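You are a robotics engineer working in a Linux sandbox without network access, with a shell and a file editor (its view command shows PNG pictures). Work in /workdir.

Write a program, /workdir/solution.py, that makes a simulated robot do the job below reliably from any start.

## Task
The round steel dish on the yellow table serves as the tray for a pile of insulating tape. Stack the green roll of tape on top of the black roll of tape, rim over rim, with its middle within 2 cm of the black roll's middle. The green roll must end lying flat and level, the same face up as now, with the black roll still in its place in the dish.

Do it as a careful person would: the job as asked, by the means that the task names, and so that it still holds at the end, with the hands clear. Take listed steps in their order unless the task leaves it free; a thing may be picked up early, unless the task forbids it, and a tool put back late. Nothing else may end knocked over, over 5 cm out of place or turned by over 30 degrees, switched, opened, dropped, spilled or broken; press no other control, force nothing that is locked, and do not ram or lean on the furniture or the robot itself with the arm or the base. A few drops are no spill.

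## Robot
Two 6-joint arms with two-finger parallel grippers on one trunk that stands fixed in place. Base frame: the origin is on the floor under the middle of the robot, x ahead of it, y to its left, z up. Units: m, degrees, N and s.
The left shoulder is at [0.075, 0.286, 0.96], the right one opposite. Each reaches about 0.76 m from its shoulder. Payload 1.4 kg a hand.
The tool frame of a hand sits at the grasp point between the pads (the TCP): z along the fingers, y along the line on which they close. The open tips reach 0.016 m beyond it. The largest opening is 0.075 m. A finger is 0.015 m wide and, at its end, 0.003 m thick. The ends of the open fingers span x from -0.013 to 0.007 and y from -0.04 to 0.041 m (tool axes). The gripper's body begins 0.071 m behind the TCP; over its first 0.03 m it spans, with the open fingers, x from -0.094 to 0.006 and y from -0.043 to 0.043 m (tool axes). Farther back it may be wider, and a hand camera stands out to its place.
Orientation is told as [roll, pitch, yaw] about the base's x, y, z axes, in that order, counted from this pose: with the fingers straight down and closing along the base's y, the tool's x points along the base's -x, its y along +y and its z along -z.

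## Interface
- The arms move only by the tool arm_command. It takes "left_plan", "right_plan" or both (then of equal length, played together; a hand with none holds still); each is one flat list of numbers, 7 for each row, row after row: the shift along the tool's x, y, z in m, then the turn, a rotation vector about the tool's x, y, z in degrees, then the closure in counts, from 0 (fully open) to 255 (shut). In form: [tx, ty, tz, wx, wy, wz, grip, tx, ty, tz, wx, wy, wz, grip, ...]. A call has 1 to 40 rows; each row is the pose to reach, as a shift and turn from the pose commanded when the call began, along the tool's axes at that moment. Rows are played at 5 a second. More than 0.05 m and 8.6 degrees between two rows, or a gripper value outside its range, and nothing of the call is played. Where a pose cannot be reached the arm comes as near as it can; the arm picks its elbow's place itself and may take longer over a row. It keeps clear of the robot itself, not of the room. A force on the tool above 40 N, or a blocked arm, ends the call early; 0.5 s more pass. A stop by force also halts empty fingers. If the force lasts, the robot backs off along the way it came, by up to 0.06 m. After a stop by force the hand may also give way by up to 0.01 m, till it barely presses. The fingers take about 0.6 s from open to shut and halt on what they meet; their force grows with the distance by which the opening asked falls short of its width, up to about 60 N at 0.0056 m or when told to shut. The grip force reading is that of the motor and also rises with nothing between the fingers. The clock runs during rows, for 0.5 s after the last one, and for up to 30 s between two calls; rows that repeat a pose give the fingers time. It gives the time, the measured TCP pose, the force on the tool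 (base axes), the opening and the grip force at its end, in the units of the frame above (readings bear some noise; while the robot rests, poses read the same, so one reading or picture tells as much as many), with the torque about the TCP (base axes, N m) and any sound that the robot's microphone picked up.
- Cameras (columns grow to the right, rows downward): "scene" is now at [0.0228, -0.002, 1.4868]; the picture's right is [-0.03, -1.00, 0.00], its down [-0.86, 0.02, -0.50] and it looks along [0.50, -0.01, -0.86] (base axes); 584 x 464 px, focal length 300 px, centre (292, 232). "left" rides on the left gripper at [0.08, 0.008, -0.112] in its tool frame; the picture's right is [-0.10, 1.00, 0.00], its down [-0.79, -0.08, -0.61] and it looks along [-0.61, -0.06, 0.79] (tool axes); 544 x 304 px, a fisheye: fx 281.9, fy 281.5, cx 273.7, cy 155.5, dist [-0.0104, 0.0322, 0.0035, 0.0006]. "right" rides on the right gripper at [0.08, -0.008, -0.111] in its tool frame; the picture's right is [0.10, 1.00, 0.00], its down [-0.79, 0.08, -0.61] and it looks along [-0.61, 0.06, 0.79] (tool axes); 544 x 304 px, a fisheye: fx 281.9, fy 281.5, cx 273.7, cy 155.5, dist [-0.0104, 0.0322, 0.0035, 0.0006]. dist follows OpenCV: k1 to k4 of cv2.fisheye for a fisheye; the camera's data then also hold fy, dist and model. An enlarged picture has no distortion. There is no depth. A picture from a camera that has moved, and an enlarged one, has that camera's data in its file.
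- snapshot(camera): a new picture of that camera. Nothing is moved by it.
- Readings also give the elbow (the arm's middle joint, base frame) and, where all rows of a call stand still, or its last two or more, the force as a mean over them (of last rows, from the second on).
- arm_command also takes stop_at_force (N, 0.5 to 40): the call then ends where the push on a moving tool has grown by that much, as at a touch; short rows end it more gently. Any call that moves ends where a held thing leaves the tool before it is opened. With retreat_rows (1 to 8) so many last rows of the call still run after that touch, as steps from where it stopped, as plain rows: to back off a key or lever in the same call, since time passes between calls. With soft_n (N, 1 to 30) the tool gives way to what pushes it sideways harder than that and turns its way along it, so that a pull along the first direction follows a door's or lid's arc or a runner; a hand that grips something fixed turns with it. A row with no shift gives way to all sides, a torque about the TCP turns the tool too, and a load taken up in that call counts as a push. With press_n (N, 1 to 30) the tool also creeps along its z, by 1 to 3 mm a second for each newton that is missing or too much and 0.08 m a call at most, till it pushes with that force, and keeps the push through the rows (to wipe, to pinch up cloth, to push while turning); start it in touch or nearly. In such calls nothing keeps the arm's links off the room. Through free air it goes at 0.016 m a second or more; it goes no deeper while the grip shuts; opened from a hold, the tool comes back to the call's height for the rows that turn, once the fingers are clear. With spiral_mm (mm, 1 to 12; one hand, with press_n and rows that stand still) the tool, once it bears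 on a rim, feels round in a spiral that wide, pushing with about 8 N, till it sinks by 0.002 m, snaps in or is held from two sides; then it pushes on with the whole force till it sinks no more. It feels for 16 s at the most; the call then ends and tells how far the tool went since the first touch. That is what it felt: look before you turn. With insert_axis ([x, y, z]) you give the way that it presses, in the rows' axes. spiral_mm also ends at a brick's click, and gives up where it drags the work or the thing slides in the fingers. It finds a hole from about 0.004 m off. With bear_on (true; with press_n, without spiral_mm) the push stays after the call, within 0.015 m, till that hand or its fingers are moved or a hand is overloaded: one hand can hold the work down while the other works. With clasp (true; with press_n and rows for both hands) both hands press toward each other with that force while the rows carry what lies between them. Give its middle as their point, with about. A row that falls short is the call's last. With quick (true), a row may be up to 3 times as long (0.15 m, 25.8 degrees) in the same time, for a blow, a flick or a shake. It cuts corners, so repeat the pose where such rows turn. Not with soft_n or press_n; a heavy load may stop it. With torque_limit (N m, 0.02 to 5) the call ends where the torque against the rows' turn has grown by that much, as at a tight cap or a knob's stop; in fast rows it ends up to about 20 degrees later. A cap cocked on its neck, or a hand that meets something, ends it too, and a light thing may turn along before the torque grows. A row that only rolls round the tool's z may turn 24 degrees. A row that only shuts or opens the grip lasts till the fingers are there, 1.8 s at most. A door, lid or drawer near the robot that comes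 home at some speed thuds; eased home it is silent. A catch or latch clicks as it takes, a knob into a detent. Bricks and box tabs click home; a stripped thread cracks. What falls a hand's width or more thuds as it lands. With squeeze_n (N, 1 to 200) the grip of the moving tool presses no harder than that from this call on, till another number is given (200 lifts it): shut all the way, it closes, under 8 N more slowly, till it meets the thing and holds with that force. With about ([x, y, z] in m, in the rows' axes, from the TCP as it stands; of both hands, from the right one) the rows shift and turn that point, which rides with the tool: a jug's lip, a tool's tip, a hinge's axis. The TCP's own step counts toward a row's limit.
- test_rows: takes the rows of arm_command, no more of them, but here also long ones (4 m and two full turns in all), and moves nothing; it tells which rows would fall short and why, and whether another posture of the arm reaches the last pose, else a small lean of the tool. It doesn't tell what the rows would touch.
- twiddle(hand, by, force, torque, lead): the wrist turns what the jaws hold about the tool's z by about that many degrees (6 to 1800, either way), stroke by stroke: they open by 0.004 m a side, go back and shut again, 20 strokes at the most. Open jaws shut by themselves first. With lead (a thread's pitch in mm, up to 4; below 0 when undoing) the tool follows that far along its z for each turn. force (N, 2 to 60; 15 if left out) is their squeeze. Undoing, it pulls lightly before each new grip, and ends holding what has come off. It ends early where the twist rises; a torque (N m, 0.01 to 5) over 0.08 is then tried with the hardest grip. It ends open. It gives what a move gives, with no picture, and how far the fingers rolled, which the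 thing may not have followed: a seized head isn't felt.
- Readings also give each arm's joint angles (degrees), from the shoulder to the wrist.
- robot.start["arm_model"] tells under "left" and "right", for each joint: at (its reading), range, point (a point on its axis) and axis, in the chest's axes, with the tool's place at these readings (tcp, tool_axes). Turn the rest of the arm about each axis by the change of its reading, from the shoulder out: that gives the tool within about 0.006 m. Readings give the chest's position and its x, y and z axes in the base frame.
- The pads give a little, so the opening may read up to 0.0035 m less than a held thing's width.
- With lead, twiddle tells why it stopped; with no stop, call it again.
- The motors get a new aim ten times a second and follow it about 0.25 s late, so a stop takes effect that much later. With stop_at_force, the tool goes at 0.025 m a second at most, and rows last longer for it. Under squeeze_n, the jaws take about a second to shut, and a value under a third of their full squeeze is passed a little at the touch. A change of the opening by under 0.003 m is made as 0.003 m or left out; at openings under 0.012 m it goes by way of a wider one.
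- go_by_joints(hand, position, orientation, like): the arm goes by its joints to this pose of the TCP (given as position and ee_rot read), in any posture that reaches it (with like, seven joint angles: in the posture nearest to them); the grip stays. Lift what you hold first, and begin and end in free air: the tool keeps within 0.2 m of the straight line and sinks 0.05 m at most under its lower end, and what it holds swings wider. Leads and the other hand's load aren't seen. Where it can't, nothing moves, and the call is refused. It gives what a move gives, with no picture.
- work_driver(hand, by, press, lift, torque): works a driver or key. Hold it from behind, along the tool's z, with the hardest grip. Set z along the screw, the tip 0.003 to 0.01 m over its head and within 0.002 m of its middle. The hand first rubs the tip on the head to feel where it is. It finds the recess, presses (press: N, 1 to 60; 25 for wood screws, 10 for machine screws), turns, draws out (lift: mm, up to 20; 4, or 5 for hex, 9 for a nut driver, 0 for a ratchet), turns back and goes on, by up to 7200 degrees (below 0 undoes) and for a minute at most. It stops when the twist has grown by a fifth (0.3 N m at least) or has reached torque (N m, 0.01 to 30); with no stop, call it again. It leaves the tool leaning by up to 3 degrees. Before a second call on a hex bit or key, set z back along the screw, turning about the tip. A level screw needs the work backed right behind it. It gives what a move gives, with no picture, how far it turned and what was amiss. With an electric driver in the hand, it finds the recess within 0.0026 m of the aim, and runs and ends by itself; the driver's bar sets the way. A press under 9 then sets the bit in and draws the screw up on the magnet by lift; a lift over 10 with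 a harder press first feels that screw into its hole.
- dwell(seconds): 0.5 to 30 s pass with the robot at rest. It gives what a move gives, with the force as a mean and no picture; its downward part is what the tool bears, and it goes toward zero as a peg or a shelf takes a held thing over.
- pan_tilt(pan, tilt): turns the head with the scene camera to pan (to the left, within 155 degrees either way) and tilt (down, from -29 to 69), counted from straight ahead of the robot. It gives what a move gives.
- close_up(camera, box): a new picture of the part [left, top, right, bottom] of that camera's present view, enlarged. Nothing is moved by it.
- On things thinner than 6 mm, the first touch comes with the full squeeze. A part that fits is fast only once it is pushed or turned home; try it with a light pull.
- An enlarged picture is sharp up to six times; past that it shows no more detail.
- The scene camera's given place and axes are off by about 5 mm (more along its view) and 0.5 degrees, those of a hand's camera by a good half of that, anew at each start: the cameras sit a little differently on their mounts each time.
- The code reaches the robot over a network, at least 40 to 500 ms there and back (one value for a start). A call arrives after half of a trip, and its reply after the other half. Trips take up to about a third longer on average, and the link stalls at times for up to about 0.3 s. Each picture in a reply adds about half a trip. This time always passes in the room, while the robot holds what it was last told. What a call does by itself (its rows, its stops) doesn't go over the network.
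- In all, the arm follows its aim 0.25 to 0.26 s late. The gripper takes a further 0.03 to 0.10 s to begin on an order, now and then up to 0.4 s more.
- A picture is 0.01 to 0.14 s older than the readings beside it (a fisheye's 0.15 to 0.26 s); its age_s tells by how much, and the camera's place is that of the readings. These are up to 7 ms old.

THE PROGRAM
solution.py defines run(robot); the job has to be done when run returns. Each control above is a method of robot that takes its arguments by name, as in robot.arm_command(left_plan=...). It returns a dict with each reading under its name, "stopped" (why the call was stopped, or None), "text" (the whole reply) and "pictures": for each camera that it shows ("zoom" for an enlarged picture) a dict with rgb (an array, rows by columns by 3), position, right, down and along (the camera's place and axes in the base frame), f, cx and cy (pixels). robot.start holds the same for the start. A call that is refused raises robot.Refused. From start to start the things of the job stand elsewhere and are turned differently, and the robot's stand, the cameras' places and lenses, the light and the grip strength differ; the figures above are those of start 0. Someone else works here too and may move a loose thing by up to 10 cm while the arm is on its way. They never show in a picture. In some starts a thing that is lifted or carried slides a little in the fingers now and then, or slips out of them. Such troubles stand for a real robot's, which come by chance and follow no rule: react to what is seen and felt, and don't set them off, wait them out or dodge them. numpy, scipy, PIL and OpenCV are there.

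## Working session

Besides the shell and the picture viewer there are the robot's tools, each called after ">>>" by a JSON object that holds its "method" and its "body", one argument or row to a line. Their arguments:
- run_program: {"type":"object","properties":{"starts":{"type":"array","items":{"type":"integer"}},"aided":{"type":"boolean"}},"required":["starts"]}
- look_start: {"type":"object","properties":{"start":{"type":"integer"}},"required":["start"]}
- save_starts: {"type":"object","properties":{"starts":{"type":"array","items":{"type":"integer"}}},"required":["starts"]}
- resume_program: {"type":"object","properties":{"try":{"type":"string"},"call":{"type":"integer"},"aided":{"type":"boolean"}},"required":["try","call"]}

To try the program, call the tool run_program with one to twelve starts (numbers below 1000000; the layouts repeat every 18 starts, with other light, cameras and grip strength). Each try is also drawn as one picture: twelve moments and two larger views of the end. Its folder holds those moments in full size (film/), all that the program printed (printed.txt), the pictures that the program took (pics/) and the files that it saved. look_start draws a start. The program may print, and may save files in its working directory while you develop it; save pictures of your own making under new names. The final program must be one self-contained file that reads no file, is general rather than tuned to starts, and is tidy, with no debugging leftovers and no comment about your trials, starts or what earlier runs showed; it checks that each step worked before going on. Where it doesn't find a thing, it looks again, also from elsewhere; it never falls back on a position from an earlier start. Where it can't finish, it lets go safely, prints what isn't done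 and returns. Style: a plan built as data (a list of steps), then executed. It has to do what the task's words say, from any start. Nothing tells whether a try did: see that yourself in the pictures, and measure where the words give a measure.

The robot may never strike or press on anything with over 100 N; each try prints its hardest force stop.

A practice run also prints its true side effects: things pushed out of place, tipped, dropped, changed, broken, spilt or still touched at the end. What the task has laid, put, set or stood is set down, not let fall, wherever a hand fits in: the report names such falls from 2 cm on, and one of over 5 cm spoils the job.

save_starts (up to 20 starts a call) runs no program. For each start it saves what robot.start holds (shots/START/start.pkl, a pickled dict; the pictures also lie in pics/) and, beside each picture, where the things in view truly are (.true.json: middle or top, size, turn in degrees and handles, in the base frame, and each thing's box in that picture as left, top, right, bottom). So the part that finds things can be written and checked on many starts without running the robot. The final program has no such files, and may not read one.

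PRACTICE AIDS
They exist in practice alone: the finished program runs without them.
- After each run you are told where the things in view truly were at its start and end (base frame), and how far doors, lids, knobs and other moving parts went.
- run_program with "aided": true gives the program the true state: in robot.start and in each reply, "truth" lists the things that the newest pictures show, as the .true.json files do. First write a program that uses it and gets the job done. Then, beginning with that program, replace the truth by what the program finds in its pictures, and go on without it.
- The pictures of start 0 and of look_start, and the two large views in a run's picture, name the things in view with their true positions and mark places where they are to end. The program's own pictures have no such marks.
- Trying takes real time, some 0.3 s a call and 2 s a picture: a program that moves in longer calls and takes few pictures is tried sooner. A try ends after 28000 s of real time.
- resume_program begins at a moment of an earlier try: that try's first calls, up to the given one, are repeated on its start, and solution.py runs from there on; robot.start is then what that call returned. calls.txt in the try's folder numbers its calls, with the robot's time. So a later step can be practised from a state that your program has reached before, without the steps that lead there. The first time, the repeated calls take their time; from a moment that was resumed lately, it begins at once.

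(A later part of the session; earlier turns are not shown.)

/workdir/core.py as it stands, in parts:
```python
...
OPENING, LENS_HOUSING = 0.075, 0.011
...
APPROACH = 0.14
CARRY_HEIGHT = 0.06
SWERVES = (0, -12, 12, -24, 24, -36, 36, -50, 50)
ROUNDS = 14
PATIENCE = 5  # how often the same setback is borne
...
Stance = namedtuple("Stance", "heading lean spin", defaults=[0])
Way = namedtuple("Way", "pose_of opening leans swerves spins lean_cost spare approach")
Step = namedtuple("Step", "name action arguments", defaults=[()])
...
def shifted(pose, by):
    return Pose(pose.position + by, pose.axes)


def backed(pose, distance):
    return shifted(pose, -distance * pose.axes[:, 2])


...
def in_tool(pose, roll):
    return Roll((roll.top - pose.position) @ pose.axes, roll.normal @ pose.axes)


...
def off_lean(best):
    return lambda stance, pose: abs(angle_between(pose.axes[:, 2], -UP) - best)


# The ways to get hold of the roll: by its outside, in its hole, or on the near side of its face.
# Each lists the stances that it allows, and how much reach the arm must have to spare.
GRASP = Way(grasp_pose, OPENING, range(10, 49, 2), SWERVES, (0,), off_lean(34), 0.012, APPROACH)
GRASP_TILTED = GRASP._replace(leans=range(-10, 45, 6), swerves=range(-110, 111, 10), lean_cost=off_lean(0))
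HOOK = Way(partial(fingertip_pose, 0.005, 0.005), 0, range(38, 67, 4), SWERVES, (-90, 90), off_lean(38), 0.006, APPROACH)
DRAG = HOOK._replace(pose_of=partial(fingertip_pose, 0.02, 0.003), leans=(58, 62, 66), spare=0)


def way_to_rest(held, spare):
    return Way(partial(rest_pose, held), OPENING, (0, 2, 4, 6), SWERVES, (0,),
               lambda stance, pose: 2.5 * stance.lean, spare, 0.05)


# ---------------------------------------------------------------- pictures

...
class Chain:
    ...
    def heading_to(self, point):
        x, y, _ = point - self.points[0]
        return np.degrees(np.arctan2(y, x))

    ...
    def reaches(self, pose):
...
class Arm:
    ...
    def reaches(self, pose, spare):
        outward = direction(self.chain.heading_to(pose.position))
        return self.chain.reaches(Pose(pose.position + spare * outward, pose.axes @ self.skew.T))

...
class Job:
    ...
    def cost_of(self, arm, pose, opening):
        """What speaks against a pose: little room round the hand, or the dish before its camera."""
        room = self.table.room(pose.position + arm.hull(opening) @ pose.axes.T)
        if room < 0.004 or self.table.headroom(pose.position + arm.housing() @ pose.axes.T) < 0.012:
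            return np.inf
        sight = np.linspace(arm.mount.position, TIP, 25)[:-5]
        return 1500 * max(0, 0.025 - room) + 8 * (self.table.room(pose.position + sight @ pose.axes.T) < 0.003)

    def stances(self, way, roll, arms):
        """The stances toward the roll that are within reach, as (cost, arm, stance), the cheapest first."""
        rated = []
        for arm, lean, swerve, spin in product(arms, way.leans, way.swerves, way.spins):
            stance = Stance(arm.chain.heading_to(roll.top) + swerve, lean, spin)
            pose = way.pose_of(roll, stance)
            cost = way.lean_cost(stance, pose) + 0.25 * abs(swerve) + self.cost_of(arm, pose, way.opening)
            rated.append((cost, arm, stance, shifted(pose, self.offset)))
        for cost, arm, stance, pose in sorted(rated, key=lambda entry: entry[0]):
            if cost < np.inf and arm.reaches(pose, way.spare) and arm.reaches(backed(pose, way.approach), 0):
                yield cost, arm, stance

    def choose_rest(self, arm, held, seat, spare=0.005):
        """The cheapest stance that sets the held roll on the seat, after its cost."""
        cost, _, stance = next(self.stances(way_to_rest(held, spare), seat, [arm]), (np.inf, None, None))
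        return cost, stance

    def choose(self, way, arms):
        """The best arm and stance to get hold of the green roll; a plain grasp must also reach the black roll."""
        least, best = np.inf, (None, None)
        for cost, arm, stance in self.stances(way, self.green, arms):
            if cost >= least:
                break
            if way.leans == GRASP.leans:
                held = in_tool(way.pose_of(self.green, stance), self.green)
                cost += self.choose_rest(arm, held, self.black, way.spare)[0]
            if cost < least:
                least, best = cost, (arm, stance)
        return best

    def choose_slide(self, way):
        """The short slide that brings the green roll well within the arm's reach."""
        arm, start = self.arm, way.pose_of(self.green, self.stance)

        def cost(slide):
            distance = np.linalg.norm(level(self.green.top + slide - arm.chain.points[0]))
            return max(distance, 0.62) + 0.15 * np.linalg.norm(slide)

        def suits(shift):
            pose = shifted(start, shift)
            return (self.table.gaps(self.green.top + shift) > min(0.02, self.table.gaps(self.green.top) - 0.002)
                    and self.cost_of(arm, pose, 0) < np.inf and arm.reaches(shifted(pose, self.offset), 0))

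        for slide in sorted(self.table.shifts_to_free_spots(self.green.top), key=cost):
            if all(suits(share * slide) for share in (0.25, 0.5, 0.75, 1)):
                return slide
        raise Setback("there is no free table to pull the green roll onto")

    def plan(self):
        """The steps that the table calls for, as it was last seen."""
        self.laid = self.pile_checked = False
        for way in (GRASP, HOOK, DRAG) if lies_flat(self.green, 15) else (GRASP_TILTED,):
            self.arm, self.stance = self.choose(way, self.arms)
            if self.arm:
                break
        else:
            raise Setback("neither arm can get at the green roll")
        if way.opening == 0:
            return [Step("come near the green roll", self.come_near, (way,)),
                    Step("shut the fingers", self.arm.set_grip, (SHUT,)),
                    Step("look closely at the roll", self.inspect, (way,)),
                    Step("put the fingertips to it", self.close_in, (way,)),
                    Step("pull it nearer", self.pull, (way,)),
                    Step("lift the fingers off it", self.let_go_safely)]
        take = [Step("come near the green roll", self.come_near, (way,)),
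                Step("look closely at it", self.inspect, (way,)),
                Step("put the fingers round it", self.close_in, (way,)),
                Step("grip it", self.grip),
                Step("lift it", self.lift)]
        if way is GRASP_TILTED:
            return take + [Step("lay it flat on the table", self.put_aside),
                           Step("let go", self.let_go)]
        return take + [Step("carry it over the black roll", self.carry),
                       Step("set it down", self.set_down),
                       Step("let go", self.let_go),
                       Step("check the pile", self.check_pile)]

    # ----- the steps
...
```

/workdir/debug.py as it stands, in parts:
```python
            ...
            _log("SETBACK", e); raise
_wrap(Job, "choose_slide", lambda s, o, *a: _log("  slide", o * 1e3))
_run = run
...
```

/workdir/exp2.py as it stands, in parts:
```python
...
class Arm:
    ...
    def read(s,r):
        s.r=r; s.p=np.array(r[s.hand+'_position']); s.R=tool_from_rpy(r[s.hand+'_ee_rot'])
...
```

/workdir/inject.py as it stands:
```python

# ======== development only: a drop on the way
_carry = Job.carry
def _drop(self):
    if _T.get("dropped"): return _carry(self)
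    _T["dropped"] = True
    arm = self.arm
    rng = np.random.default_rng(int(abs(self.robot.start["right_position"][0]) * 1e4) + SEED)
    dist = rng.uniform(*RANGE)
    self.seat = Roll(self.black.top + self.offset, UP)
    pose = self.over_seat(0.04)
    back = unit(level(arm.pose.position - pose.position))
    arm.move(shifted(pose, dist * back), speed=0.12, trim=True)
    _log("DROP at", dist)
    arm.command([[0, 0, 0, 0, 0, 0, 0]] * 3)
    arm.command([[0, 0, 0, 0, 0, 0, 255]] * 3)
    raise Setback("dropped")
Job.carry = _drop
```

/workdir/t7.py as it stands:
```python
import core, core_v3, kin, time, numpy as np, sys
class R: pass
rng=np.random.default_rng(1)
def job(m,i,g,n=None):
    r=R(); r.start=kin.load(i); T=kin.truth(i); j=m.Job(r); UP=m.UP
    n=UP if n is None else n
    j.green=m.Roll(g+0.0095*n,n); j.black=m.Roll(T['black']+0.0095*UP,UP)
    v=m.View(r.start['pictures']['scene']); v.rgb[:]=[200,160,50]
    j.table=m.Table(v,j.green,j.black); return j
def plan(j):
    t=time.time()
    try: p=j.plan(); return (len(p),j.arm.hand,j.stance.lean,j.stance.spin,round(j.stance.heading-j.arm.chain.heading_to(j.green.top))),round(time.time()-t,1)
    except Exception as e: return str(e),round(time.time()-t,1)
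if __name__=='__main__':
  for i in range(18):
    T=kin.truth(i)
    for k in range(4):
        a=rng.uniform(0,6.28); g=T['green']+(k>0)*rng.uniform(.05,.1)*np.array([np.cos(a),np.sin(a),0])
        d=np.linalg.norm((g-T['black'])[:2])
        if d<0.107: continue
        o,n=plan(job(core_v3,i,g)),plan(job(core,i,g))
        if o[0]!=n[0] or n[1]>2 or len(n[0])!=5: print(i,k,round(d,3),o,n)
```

```bash
cd /workdir && python3 - <<'E'
s=open('core.py').read()
def rep(a,b):
    global s
    assert s.count(a)==1,(a,s.count(a))
    s=s.replace(a,b)
def between(a,b,new):
    global s
    i=s.index(a); j=s.index(b,i); s=s[:i]+new+s[j:]
between('    def stances(','    def choose_slide(','''    def stances(self, way, roll, arms):
        """For each arm and lean, the cheapest stance within reach, as (cost, arm, stance), in order of cost."""
        rated, done = [], set()
        for arm, lean, swerve, spin in product(arms, way.leans, way.swerves, way.spins):
            stance = Stance(arm.chain.heading_to(roll.top) + swerve, lean, spin)
            pose = way.pose_of(roll, stance)
            cost = way.lean_cost(stance, pose) + 0.25 * abs(swerve) + self.cost_of(arm, pose, way.opening)
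            rated.append((cost, arm, stance, shifted(pose, self.offset)))
        for cost, arm, stance, pose in sorted(rated, key=lambda entry: entry[0]):
            if (cost < np.inf and (arm, stance.lean) not in done
                    and arm.reaches(pose, way.spare) and arm.reaches(backed(pose, way.approach), 0)):
                done.add((arm, stance.lean))
                yield cost, arm, stance

    def choose_rest(self, arm, held, seat, spare=0.005):
        """The cost and the stance to set the held roll on the seat."""
        cost, _, stance = next(self.stances(way_to_rest(held, spare), seat, [arm]), (np.inf, None, None))
        return cost, stance

    def choose(self, way, arms):
        """The best arm and stance to get hold of the green roll; a grasp to stack it must also reach the black one."""
        least, best = np.inf, (None, None)
        for cost, arm, stance in self.stances(way, self.green, arms):
            if not way.stacks:
                return arm, stance
            if cost >= least:
                break
            held = in_tool(way.pose_of(self.green, stance), self.green)
            cost += self.choose_rest(arm, held, self.black, way.spare)[0]
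            if cost < least:
                least, best = cost, (arm, stance)
        return best

''')
rep('''"pose_of opening leans swerves spins lean_cost spare approach")''','''"pose_of opening leans lean_cost spare swerves spins approach stacks",
                 defaults=[(0, -12, 12, -24, 24, -36, 36, -50, 50), (0,), APPROACH, False])''')
rep('''SWERVES = (0, -12, 12, -24, 24, -36, 36, -50, 50)
''','')
between('# The ways to get hold of the roll','# ---------------------------------------------------------------- pictures','''# The ways to get hold of the roll: by its outside, in its hole, or on the near side of its face.
# Each tells the stances that it allows, what they cost, and how much reach the arm must have to spare.
GRASP = Way(grasp_pose, OPENING, range(10, 49, 2), off_lean(34), 0.012, stacks=True)
GRASP_TILTED = Way(grasp_pose, OPENING, range(-10, 45, 6), off_lean(0), 0.012, swerves=range(-110, 111, 10))
HOOK = Way(partial(fingertip_pose, 0.005, 0.005), 0, range(38, 67, 4), off_lean(38), 0.006, spins=(-90, 90))
DRAG = Way(partial(fingertip_pose, 0.02, 0.003), 0, (58, 62, 66), off_lean(58), 0, spins=(-90, 90))


def way_to_rest(held, spare):
    return Way(partial(rest_pose, held), OPENING, (0, 2, 4, 6), lambda stance, _: 2.5 * stance.lean, spare,
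               approach=0.05)


''')
rep('''        if way is GRASP_TILTED:
            return take + [Step("lay it flat on the table", self.put_aside),
                           Step("let go", self.let_go)]
        return take + [Step("carry it over the black roll", self.carry),
                       Step("set it down", self.set_down),
                       Step("let go", self.let_go),
                       Step("check the pile", self.check_pile)]
''','''        if way.stacks:
            return take + [Step("carry it over the black roll", self.carry),
                           Step("set it down", self.set_down),
                           Step("let go", self.let_go),
                           Step("check the pile", self.check_pile)]
        return take + [Step("lay it flat on the table", self.put_aside),
                       Step("let go", self.let_go)]
''')
open('core.py','w').write(s)
E
python3 t7.py; awk 'length>120' core.py
sed -i 's/_wrap(Job, "choose_slide"/_wrap(Job, "choose_slide"/' debug.py
(cat core.py debug.py inject.py; echo "SEED=0; RANGE=(0.02,0.08)") > solution.py
```

```text
3 0 0.297 ((6, 'right', 38, 90, -12), 2.5) ((6, 'right', 38, 90, -12), 2.4)
3 2 0.259 ((6, 'right', 58, 90, -12), 3.8) ((6, 'right', 58, 90, -12), 3.5)
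4 1 0.157 ((9, 'left', 34, 0, 0), 2.1) ((9, 'left', 34, 0, 0), 2.1)
5 0 0.189 ((9, 'left', 46, 0, 24), 2.2) ((9, 'left', 46, 0, 24), 2.2)
5 2 0.26 ((6, 'left', 46, 90, -12), 3.1) ((6, 'left', 46, 90, -12), 2.8)
7 0 0.191 ((9, 'left', 44, 0, 0), 4.3) ((9, 'left', 44, 0, 0), 4.7)
7 1 0.238 ((9, 'right', 48, 0, 0), 3.8) ((9, 'right', 48, 0, 0), 3.8)
7 2 0.146 ((9, 'right', 48, 0, 0), 4.3) ((9, 'right', 48, 0, 0), 3.4)
7 3 0.272 ((9, 'left', 46, 0, 0), 4.7) ((9, 'left', 46, 0, 0), 4.5)
10 0 0.2 ((9, 'left', 48, 0, 0), 4.3) ((9, 'left', 48, 0, 0), 4.4)
10 1 0.258 ((9, 'right', 48, 0, 0), 4.5) ((9, 'right', 48, 0, 0), 4.4)
10 2 0.243 ((9, 'right', 48, 0, 0), 3.8) ((9, 'right', 48, 0, 0), 3.7)
10 3 0.248 ((9, 'right', 48, 0, 0), 3.7) ((9, 'right', 48, 0, 0), 3.7)
11 0 0.33 ((9, 'left', 40, 0, 0), 2.7) ((9, 'left', 40, 0, 0), 2.5)
11 1 0.377 ((9, 'right', 44, 0, 0), 3.2) ((9, 'right', 44, 0, 0), 3.0)
14 3 0.23 ((9, 'right', 44, 0, 0), 2.0) ((9, 'right', 44, 0, 0), 2.2)
15 2 0.264 ((9, 'right', 46, 0, 0), 2.3) ((9, 'right', 46, 0, 0), 2.6)
15 3 0.295 ((6, 'right', 46, 90, -12), 2.5) ((6, 'right', 46, 90, -12), 2.3)
17 2 0.227 ((6, 'left', 58, 90, -12), 3.4) ((6, 'left', 58, 90, -12), 3.3)
```

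>>> {"method": "run_program", "body": {
  "starts": [1,6,9,2],
  "aided": true
}}

```text
start 1: the program ran to its end; ended at 115 s after 94 calls; force stops 0; side effects: none; picture: runs/017_start1/film.png
truly, at the start (base frame, m): insulating tape middle [0.471, -0.045, 0.769], turned 48.0 degrees; insulating tape middle [0.43, 0.122, 0.783], turned -45.0 degrees; masking tape middle [0.25, 0.224, 0.772], turned -45.0 degrees; steel parts dish middle [0.43, 0.122, 0.781], turned -45.0 degrees; left table drawer middle [0.336, 0.216, 0.658], slid to 0.0 (shut 0.0, open 0.34); socket switch middle [0.299, 0.471, 0.794], turned to -12.0 degrees (shut -12.0, open 12.0); spinner knob middle [0.607, 0.355, 0.777], turned -45.0 degrees; parts tub middle [0.593, 0.395, 0.78], turned 173.0 degrees
truly, at the end (base frame, m): insulating tape middle [0.431, 0.126, 0.802], turned 103.0 degrees; insulating tape middle [0.43, 0.123, 0.783], turned -44.0 degrees; masking tape middle [0.25, 0.224, 0.772], turned -45.0 degrees; socket switch middle [0.299, 0.471, 0.794], turned to -12.0 degrees (shut -12.0, open 12.0); steel parts dish middle [0.43, 0.122, 0.781], turned -45.0 degrees; left table drawer middle [0.336, 0.216, 0.658], slid to 0.0 (shut 0.0, open 0.34); cover screw middle [0.57, 0.345, 0.767], turned -10.0 degrees; parts tub middle [0.593, 0.395, 0.78], turned 173.0 degrees; spinner knob middle [0.607, 0.355, 0.777], turned -45.0 degrees; off button middle [0.566, 0.561, 0.837], slid to -0.0 (shut 0.0, open 0.007); low speed button middle [0.58, 0.548, 0.839], slid to -0.0 (shut 0.0, open 0.007); medium speed button middle [0.594, 0.535, 0.841], slid to -0.0 (shut 0.0, open 0.007); high speed button middle [0.608, 0.521, 0.843], slid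 to -0.0 (shut 0.0, open 0.007); guard nut middle [0.612, 0.417, 0.77], turned -37.0 degrees
truly, parts that move: left table drawer slides from 0 (shut) to 340 (open) mm: 0 at the start, 0 to 0 on the way, 0 at the end; socket switch turns from -12 (shut) to 12 (open) degrees: -12 at the start, -12 to -12 on the way, -12 at the end; off button slides from 0 (shut) to 7 (open) mm: -0 at the start, -0 to -0 on the way, -0 at the end; low speed button slides from 0 (shut) to 7 (open) mm: -0 at the start, -0 to -0 on the way, -0 at the end; medium speed button slides from 0 (shut) to 7 (open) mm: -0 at the start, -0 to -0 on the way, -0 at the end; high speed button slides from 0 (shut) to 7 (open) mm: -0 at the start, -0 to -0 on the way, -0 at the end; right table drawer slides from 0 (shut) to 340 (open) mm: 0 at the start, 0 to 0 on the way, 0 at the end; tilt knob turns from -180 (shut) to 90 (open) degrees: -0 at the start, -0 to -0 on the way, -0 at the end
could not carry it over the black roll: dropped
The green roll lies on the black one.

start 6: the program ran to its end; ended at 125 s after 96 calls; force stops 0; side effects: none; picture: runs/017_start6/film.png
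truly, at the start (base frame, m): insulating tape middle [0.381, 0.033, 0.769], turned 14.0 degrees; insulating tape middle [0.443, 0.179, 0.783], turned -45.0 degrees; masking tape middle [0.263, 0.282, 0.772], turned -45.0 degrees; steel parts dish middle [0.443, 0.179, 0.781], turned -45.0 degrees; left table drawer middle [0.3, 0.322, 0.658], slid to 0.0 (shut 0.0, open 0.34); cover screw middle [0.535, 0.452, 0.767], turned -10.0 degrees; socket switch middle [0.263, 0.577, 0.794], turned to -12.0 degrees (shut -12.0, open 12.0)
truly, at the end (base frame, m): insulating tape middle [0.445, 0.183, 0.802], turned 123.0 degrees; insulating tape middle [0.444, 0.181, 0.783], turned -44.0 degrees; masking tape middle [0.263, 0.282, 0.772], turned -45.0 degrees; socket switch middle [0.263, 0.577, 0.794], turned to -12.0 degrees (shut -12.0, open 12.0); steel parts dish middle [0.443, 0.179, 0.781], turned -45.0 degrees; left table drawer middle [0.3, 0.322, 0.658], slid to 0.0 (shut 0.0, open 0.34); spinner knob middle [0.571, 0.461, 0.777], turned -45.0 degrees; parts tub middle [0.558, 0.501, 0.78], turned 173.0 degrees; guard nut middle [0.577, 0.523, 0.77], turned -37.0 degrees
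truly, parts that move: left table drawer slides from 0 (shut) to 340 (open) mm: 0 at the start, 0 to 0 on the way, 0 at the end; socket switch turns from -12 (shut) to 12 (open) degrees: -12 at the start, -12 to -12 on the way, -12 at the end; right table drawer slides from 0 (shut) to 340 (open) mm: 0 at the start, 0 to 0 on the way, 0 at the end; ring clasp turns from 0 (shut) to 70 (open) degrees: 50 at the start, 50 to 50 on the way, 50 at the end; tilt knob turns from -180 (shut) to 90 (open) degrees: -0 at the start, -0 to -0 on the way, -0 at the end
could not carry it over the black roll: dropped
The green roll lies on the black one.

start 9: the program ran to its end; ended at 87 s after 67 calls; force stops 0; side effects: none; picture: runs/017_start9/film.png
truly, at the start (base frame, m): insulating tape middle [0.61, -0.088, 0.769], turned -26.0 degrees; insulating tape middle [0.441, 0.181, 0.783], turned -45.0 degrees; steel parts dish middle [0.441, 0.181, 0.781], turned -45.0 degrees; masking tape middle [0.261, 0.284, 0.772], turned -45.0 degrees; left table drawer middle [0.336, 0.286, 0.658], slid to 0.0 (shut 0.0, open 0.34); spinner knob middle [0.607, 0.426, 0.777], turned -45.0 degrees; socket switch middle [0.299, 0.542, 0.794], turned to -12.0 degrees (shut -12.0, open 12.0); parts tub middle [0.593, 0.465, 0.78], turned 173.0 degrees; guard nut middle [0.612, 0.488, 0.77], turned -37.0 degrees
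truly, at the end (base frame, m): insulating tape middle [0.444, 0.184, 0.802], turned 10.0 degrees; insulating tape middle [0.441, 0.181, 0.783], turned -45.0 degrees; masking tape middle [0.261, 0.284, 0.772], turned -45.0 degrees; socket switch middle [0.299, 0.542, 0.794], turned to -12.0 degrees (shut -12.0, open 12.0); steel parts dish middle [0.441, 0.181, 0.781], turned -45.0 degrees; left table drawer middle [0.336, 0.286, 0.658], slid to 0.0 (shut 0.0, open 0.34); spinner knob middle [0.607, 0.426, 0.777], turned -45.0 degrees; parts tub middle [0.593, 0.465, 0.78], turned 173.0 degrees
truly, parts that move: left table drawer slides from 0 (shut) to 340 (open) mm: 0 at the start, 0 to 0 on the way, 0 at the end; socket switch turns from -12 (shut) to 12 (open) degrees: -12 at the start, -12 to -12 on the way, -12 at the end; right table drawer slides from 0 (shut) to 340 (open) mm: 0 at the start, 0 to 0 on the way, 0 at the end; tilt knob turns from -180 (shut) to 90 (open) degrees: -0 at the start, -0 to -0 on the way, -0 at the end; high speed button slides from 0 (shut) to 7 (open) mm: -0 at the start, -0 to -0 on the way, -0 at the end; medium speed button slides from 0 (shut) to 7 (open) mm: -0 at the start, -0 to -0 on the way, -0 at the end
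could not carry it over the black roll: dropped
The green roll lies on the black one.

start 2: the program ran to its end; ended at 109 s after 80 calls; force stops 0; side effects: tape tipped; picture: runs/017_start2/film.png
truly, at the start (base frame, m): insulating tape middle [0.501, 0.027, 0.769], turned -163.0 degrees; insulating tape middle [0.357, 0.194, 0.783], turned -45.0 degrees; steel parts dish middle [0.357, 0.194, 0.781], turned -45.0 degrees; masking tape middle [0.177, 0.297, 0.772], turned -45.0 degrees; cover screw middle [0.499, 0.416, 0.767], turned -10.0 degrees; cover screw middle [0.482, 0.43, 0.767], turned 120.0 degrees; spinner knob middle [0.536, 0.425, 0.777], turned -45.0 degrees; cover screw middle [0.5, 0.446, 0.767], turned -160.0 degrees; left table drawer middle [0.265, 0.286, 0.658], slid to 0.0 (shut 0.0, open 0.34); parts tub middle [0.523, 0.465, 0.78], turned 173.0 degrees; guard nut middle [0.542, 0.488, 0.77], turned -37.0 degrees; socket switch middle [0.228, 0.542, 0.794], turned to -12.0 degrees (shut -12.0, open 12.0); high speed button middle [0.538, 0.592, 0.843], slid to -0.0 (shut 0.0, open 0.007); medium speed button middle [0.524, 0.605, 0.841], slid to -0.0 (shut 0.0, open 0.007); low speed button middle [0.509, 0.618, 0.839], slid to -0.0 (shut 0.0, open 0.007); tilt knob middle [0.723, 0.434, 0.831], turned to -0.0 degrees (shut -180.0, open 90.0)
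truly, at the end (base frame, m): insulating tape middle [0.358, 0.197, 0.802], turned -71.0 degrees; insulating tape middle [0.357, 0.194, 0.783], turned -45.0 degrees; masking tape middle [0.177, 0.297, 0.772], turned -45.0 degrees; steel parts dish middle [0.357, 0.194, 0.781], turned -45.0 degrees; socket switch middle [0.228, 0.542, 0.794], turned to -12.0 degrees (shut -12.0, open 12.0); cover screw middle [0.482, 0.43, 0.767], turned 120.0 degrees; cover screw middle [0.499, 0.416, 0.767], turned -10.0 degrees; left table drawer middle [0.265, 0.286, 0.658], slid to 0.0 (shut 0.0, open 0.34); cover screw middle [0.5, 0.446, 0.767], turned -160.0 degrees; spinner knob middle [0.536, 0.425, 0.777], turned -45.0 degrees; parts tub middle [0.523, 0.465, 0.78], turned 173.0 degrees; guard nut middle [0.542, 0.488, 0.77], turned -37.0 degrees; high speed button middle [0.538, 0.592, 0.843], slid to -0.0 (shut 0.0, open 0.007); medium speed button middle [0.524, 0.605, 0.841], slid to -0.0 (shut 0.0, open 0.007); low speed button middle [0.509, 0.618, 0.839], slid to -0.0 (shut 0.0, open 0.007); off button middle [0.495, 0.632, 0.837], slid to -0.0 (shut 0.0, open 0.007)
truly, parts that move: left table drawer slides from 0 (shut) to 340 (open) mm: 0 at the start, 0 to 0 on the way, 0 at the end; socket switch turns from -12 (shut) to 12 (open) degrees: -12 at the start, -12 to -12 on the way, -12 at the end; high speed button slides from 0 (shut) to 7 (open) mm: -0 at the start, -0 to -0 on the way, -0 at the end; medium speed button slides from 0 (shut) to 7 (open) mm: -0 at the start, -0 to -0 on the way, -0 at the end; low speed button slides from 0 (shut) to 7 (open) mm: -0 at the start, -0 to -0 on the way, -0 at the end; tilt knob turns from -180 (shut) to 90 (open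) degrees: -0 at the start, -0 to -0 on the way, -0 at the end; off button slides from 0 (shut) to 7 (open) mm: -0 at the start, -0 to -0 on the way, -0 at the end; right table drawer slides from 0 (shut) to 340 (open) mm: 0 at the start, 0 to 0 on the way, 0 at the end
could not look closely at it: the green roll has moved
could not carry it over the black roll: dropped
The green roll lies on the black one.
```

```bash
cd /workdir && for s in 1 6 9 2; do echo "=== $s"; sed -n '/DROP/,$p' runs/017_start$s/log.txt | grep "DROP\|survey\|PLAN\|grip \|held\|SETBACK\|SHORT" | cut -c1-170 | head -16; done; sed -n '/lay it flat/,+9p' runs/017_start6/log.txt | cut -c1-170
```

```text
=== 1
DROP at 0.04400620212612277
SETBACK could not carry it over the black roll: dropped
  #26 grip 255 0.0 39.3 [0.437, 0.088, 0.798] tilt 32 | [0.43, 0.122, 0.783] tilt 0
  #28 grip 0 0.0749 0.1 [0.437, 0.088, 0.798] tilt 32 | [0.43, 0.122, 0.783] tilt 0
  #35 survey green [432.3  76.5 808. ] [  5.8 -28.9  48.8] black [423.8 115.5 795. ] [0.437, 0.088, 0.798] tilt 32 | [0.43, 0.122, 0.783] tilt 0
PLAN 7 left [-71.  32.   0.] swerve -40
STEP #44 grip it [-71.  32.   0.]
  #46 grip 255 0.0601 50.7 [0.438, 0.088, 0.798] tilt 31 | [0.43, 0.123, 0.783] tilt 0
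  #48 held [-1.3 -0.2  5. ] lean/roll [32.2  0.7] base [426.9  80.1 847.3] share 0.93 [0.429, 0.098, 0.834] tilt 32 | [0.43, 0.123, 0.783] tilt 0
  #50 held [-1.3 -0.2  5. ] lean/roll [32.2  0.7] base [427.1  82.7 861.6] share 0.93 [0.43, 0.101, 0.849] tilt 33 | [0.43, 0.123, 0.783] tilt 0
  #54 grip 0 0.0749 0.1 [0.49, -0.013, 0.769] tilt 0 | [0.43, 0.123, 0.783] tilt 0
  #62 survey green [485.8 -19.4 779.5] [ 0.  0. 57.] black [424.  116.7 794.9] [0.49, -0.013, 0.769] tilt 0 | [0.43, 0.123, 0.783] tilt 0
PLAN 9 right [45.4 34.   0. ] swerve 12
STEP #71 grip it [45.4 34.   0. ]
  #73 grip 255 0.0605 51.0 [0.492, -0.011, 0.77] tilt 1 | [0.43, 0.123, 0.783] tilt 0
  #75 held [-1.9  0.   4.2] lean/roll [33.6 -0.1] base [481.8  -9.  834.1] share 0.95 [0.478, -0.02, 0.817] tilt 1 | [0.43, 0.123, 0.783] tilt 0
=== 6
DROP at 0.038151723463045975
SETBACK could not carry it over the black roll: dropped
  #26 grip 255 0.0 37.4 [0.431, 0.146, 0.798] tilt 30 | [0.444, 0.18, 0.783] tilt 0
  #28 grip 0 0.0751 0.1 [0.431, 0.146, 0.798] tilt 30 | [0.444, 0.18, 0.783] tilt 0
  #35 survey green [420.1 132.2 803.1] [ -9.9 -26.8  49.3] black [433.3 169.5 791.5] [0.431, 0.146, 0.798] tilt 30 | [0.444, 0.18, 0.783] tilt 0
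PLAN 7 left [-105.   32.    0.] swerve -80
STEP #46 grip it [-105.   32.    0.]
  #48 grip 255 0.0594 50.7 [0.431, 0.146, 0.798] tilt 31 | [0.444, 0.18, 0.783] tilt 0
  #50 held [-1.5 -0.1  6.9] lean/roll [32.4  0.3] base [432.9 142.6 846.8] share 0.95 [0.43, 0.156, 0.835] tilt 31 | [0.444, 0.181, 0.783] tilt 0
  #52 held [-1.5 -0.1  6.9] lean/roll [32.4  0.3] base [432.9 146.  858.8] share 0.92 [0.43, 0.159, 0.847] tilt 31 | [0.444, 0.181, 0.783] tilt 0
  #56 grip 0 0.0751 0.1 [0.517, 0.033, 0.769] tilt 0 | [0.444, 0.181, 0.783] tilt 0
  #64 survey green [509.1  24.1 775.1] [ 0.  0. 57.] black [434.1 171.5 790.8] [0.517, 0.033, 0.769] tilt 0 | [0.444, 0.181, 0.783] tilt 0
PLAN 9 right [35.8 34.   0. ] swerve 0
STEP #73 grip it [35.8 34.   0. ]
  #75 grip 255 0.0605 51.7 [0.517, 0.034, 0.77] tilt 0 | [0.444, 0.181, 0.783] tilt 0
  #77 held [-2.5  0.3  5. ] lean/roll [34.   0.2] base [505.3  25.8 829.5] share 0.92 [0.505, 0.025, 0.82] tilt 1 | [0.444, 0.181, 0.783] tilt 0
=== 9
DROP at 0.058407214015997216
SETBACK could not carry it over the black roll: dropped
  #26 grip 255 0.0 39.6 [0.478, 0.122, 0.811] tilt 0 | [0.441, 0.181, 0.783] tilt 0
  #28 grip 0 0.075 0.0 [0.478, 0.122, 0.811] tilt 0 | [0.441, 0.181, 0.783] tilt 0
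  #35 survey green [481.8 124.9 826.5] [ 0.  0. 57.] black [444.  184.2 799.4] [0.478, 0.122, 0.811] tilt 0 | [0.441, 0.181, 0.783] tilt 0
PLAN 9 right [45.2 34.   0. ] swerve 0
STEP #44 grip it [45.2 34.   0. ]
  #46 grip 255 0.0594 45.6 [0.479, 0.121, 0.812] tilt 0 | [0.441, 0.181, 0.783] tilt 0
  #48 held [0.6 0.  4.3] lean/roll [34.3 -0.2] base [467.5 114.9 831.9] share 0.91 [0.469, 0.112, 0.819] tilt 1 | [0.441, 0.181, 0.783] tilt 0
  #50 held [0.6 0.  4.3] lean/roll [34.3 -0.1] base [462.  110.1 838.3] share 0.88 [0.463, 0.106, 0.825] tilt 2 | [0.441, 0.181, 0.783] tilt 0
  #52 held [ 0.6 -0.   4.4] lean/roll [34.3 -0.1] base [432.9 168.6 875.5] share 0.94 [0.436, 0.165, 0.863] tilt 0 | [0.441, 0.181, 0.783] tilt 0
  #54 held [ 0.7 -0.   4.2] lean/roll [34.3 -0.1] base [433.6 177.4 844.8] share 0.95 [0.436, 0.174, 0.832] tilt 0 | [0.441, 0.181, 0.783] tilt 0
  #56 held [ 0.7 -0.   4.2] lean/roll [34.3 -0.1] base [440.1 187.8 829.4] share 0.92 [0.444, 0.184, 0.816] tilt 0 | [0.441, 0.181, 0.783] tilt 0
  #58 held [ 0.7 -0.   4.1] lean/roll [34.5 -0. ] base [440.7 188.  815.8] share 0.88 [0.444, 0.184, 0.803] tilt 1 | [0.441, 0.181, 0.783] tilt 0
  #59 grip 0 0.075 0.1 [0.444, 0.184, 0.802] tilt 0 | [0.441, 0.181, 0.783] tilt 0
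  #67 survey green [446.6 187.3 817.9] [ 0.  0. 57.] black [444.  184.2 799.4] [0.444, 0.184, 0.802] tilt 0 | [0.441, 0.181, 0.783] tilt 0
=== 2
DROP at 0.07913797785368624
SETBACK could not carry it over the black roll: dropped
  #39 grip 255 0.0 32.0 [0.475, 0.091, 0.769] tilt 180 | [0.357, 0.194, 0.783] tilt 0
  #41 grip 0 0.0749 0.1 [0.475, 0.091, 0.769] tilt 180 | [0.357, 0.194, 0.783] tilt 0
  #48 survey green [481.2  85.3 771.1] [ 0.  0. 57.] black [361.1 188.1 787.4] [0.475, 0.091, 0.769] tilt 180 | [0.357, 0.194, 0.783] tilt 0
PLAN 9 right [42.5 32.   0. ] swerve 0
STEP #57 grip it [42.5 32.   0. ]
  #59 grip 255 0.0598 46.3 [0.476, 0.091, 0.77] tilt 180 | [0.357, 0.194, 0.783] tilt 0
  #61 held [1.9 0.  4.3] lean/roll [32.5  0.1] base [463.5  84.  830.3] share 0.94 [0.464, 0.081, 0.817] tilt 178 | [0.357, 0.194, 0.783] tilt 0
  #63 held [1.9 0.  4.3] lean/roll [32.5  0.1] base [459.7  80.4 844.4] share 0.93 [0.46, 0.078, 0.832] tilt 177 | [0.357, 0.194, 0.783] tilt 0
  #65 held [2.2 0.  3.9] lean/roll [32.6  0.1] base [346.5 176.  861.3] share 0.91 [0.348, 0.174, 0.846] tilt 179 | [0.357, 0.194, 0.783] tilt 0
  #67 held [2.1 0.  4. ] lean/roll [32.6  0.1] base [355.1 193.6 855.7] share 0.94 [0.358, 0.192, 0.841] tilt 180 | [0.357, 0.194, 0.783] tilt 0
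  #69 held [2.2 0.  3.9] lean/roll [32.6  0.1] base [355.1 198.5 836.6] share 0.94 [0.358, 0.197, 0.822] tilt 180 | [0.357, 0.194, 0.783] tilt 0
  #71 held [2.1 0.  4. ] lean/roll [32.6  0.1] base [355.2 199.6 817.1] share 0.89 [0.358, 0.197, 0.803] tilt 180 | [0.357, 0.194, 0.783] tilt 0
  #72 grip 0 0.0747 0.1 [0.358, 0.197, 0.802] tilt 180 | [0.357, 0.194, 0.783] tilt 0
  #80 survey green [362.2 191.  805.1] [ 0.  0. 57.] black [361.1 188.1 787.4] [0.358, 0.197, 0.802] tilt 180 | [0.357, 0.194, 0.783] tilt 0
STEP #52 lay it flat on the table [-105.   32.    0.]
  #53 70.3 move l to [505.4  29.7 848.6] err [-0.2  4.3  8.3] [ 0.   0.3 -0.3] F [-3.1, 2.6, -0.6] w 0.0594 elb 83.4
  #54 72.5 move l to [505.4  29.7 803.6] err [1.4 0.6 5.5] [-0.3 -0.1  0. ] F [0.8, -0.1, 1.6] w 0.0591 elb 87.0
  #55 74.6 move l to [505.4  29.7 785.6] err [ 4.7 -2.7  8.9] [-1.  -1.1  0. ] F [0.1, 0.6, 4.5] w 0.0591 elb 88.1
STEP #55 let go [-105.   32.    0.]
  #56 grip 0 0.0751 0.1 [0.517, 0.033, 0.769] tilt 0 | [0.444, 0.181, 0.783] tilt 0
  #57 78.9 move l to [487.   40.9 854.6] err [ 1.2  0.8 -4.8] [0.1 0.2 0.1] F [4.8, -3.1, -0.7] w 0.0751 elb 93.1
STEP #57 let go safely [-105.   32.    0.]
STEP #57 take the hands away [-105.   32.    0.]
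  #58 80.5 move l to [469.2  53.4 933. ] err [-1.5  0.9 -8.3] [0.5 0.7 0. ] F [0.5, 0.2, -2.8] w 0.0751 elb 89.8
```

View /workdir/runs/017_start6/film.png

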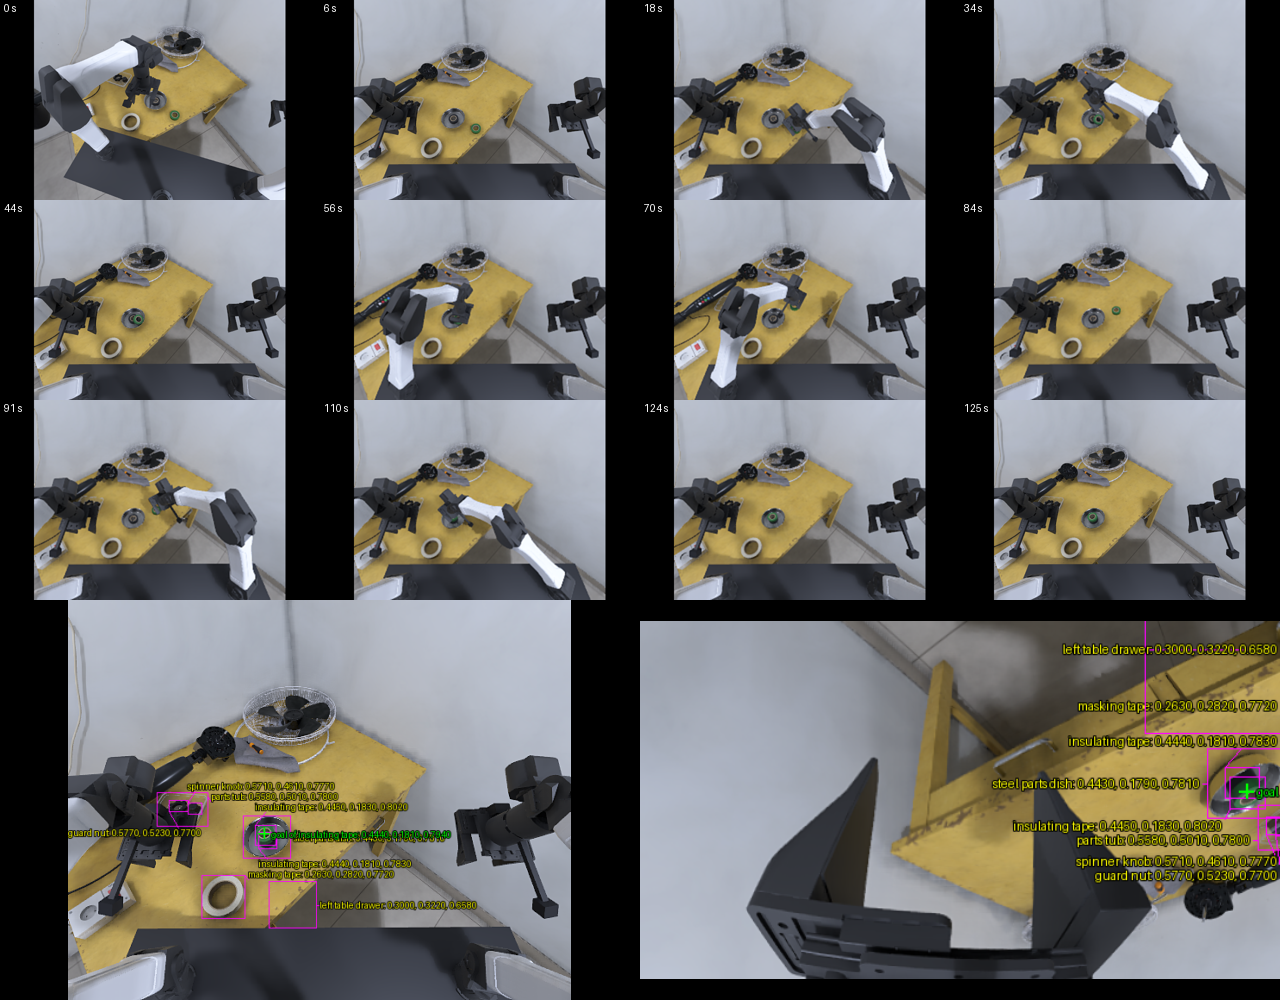

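```bash
cd /workdir && sed -i 's/dist = rng.uniform(\*RANGE)/dist = rng.uniform(*RANGE[rng.integers(len(RANGE))])/' inject.py && (cat core.py debug.py inject.py; echo "SEED=3; RANGE=[(0.0,0.025),(0.052,0.064)]") > solution.py
```

```text
(no output)
```

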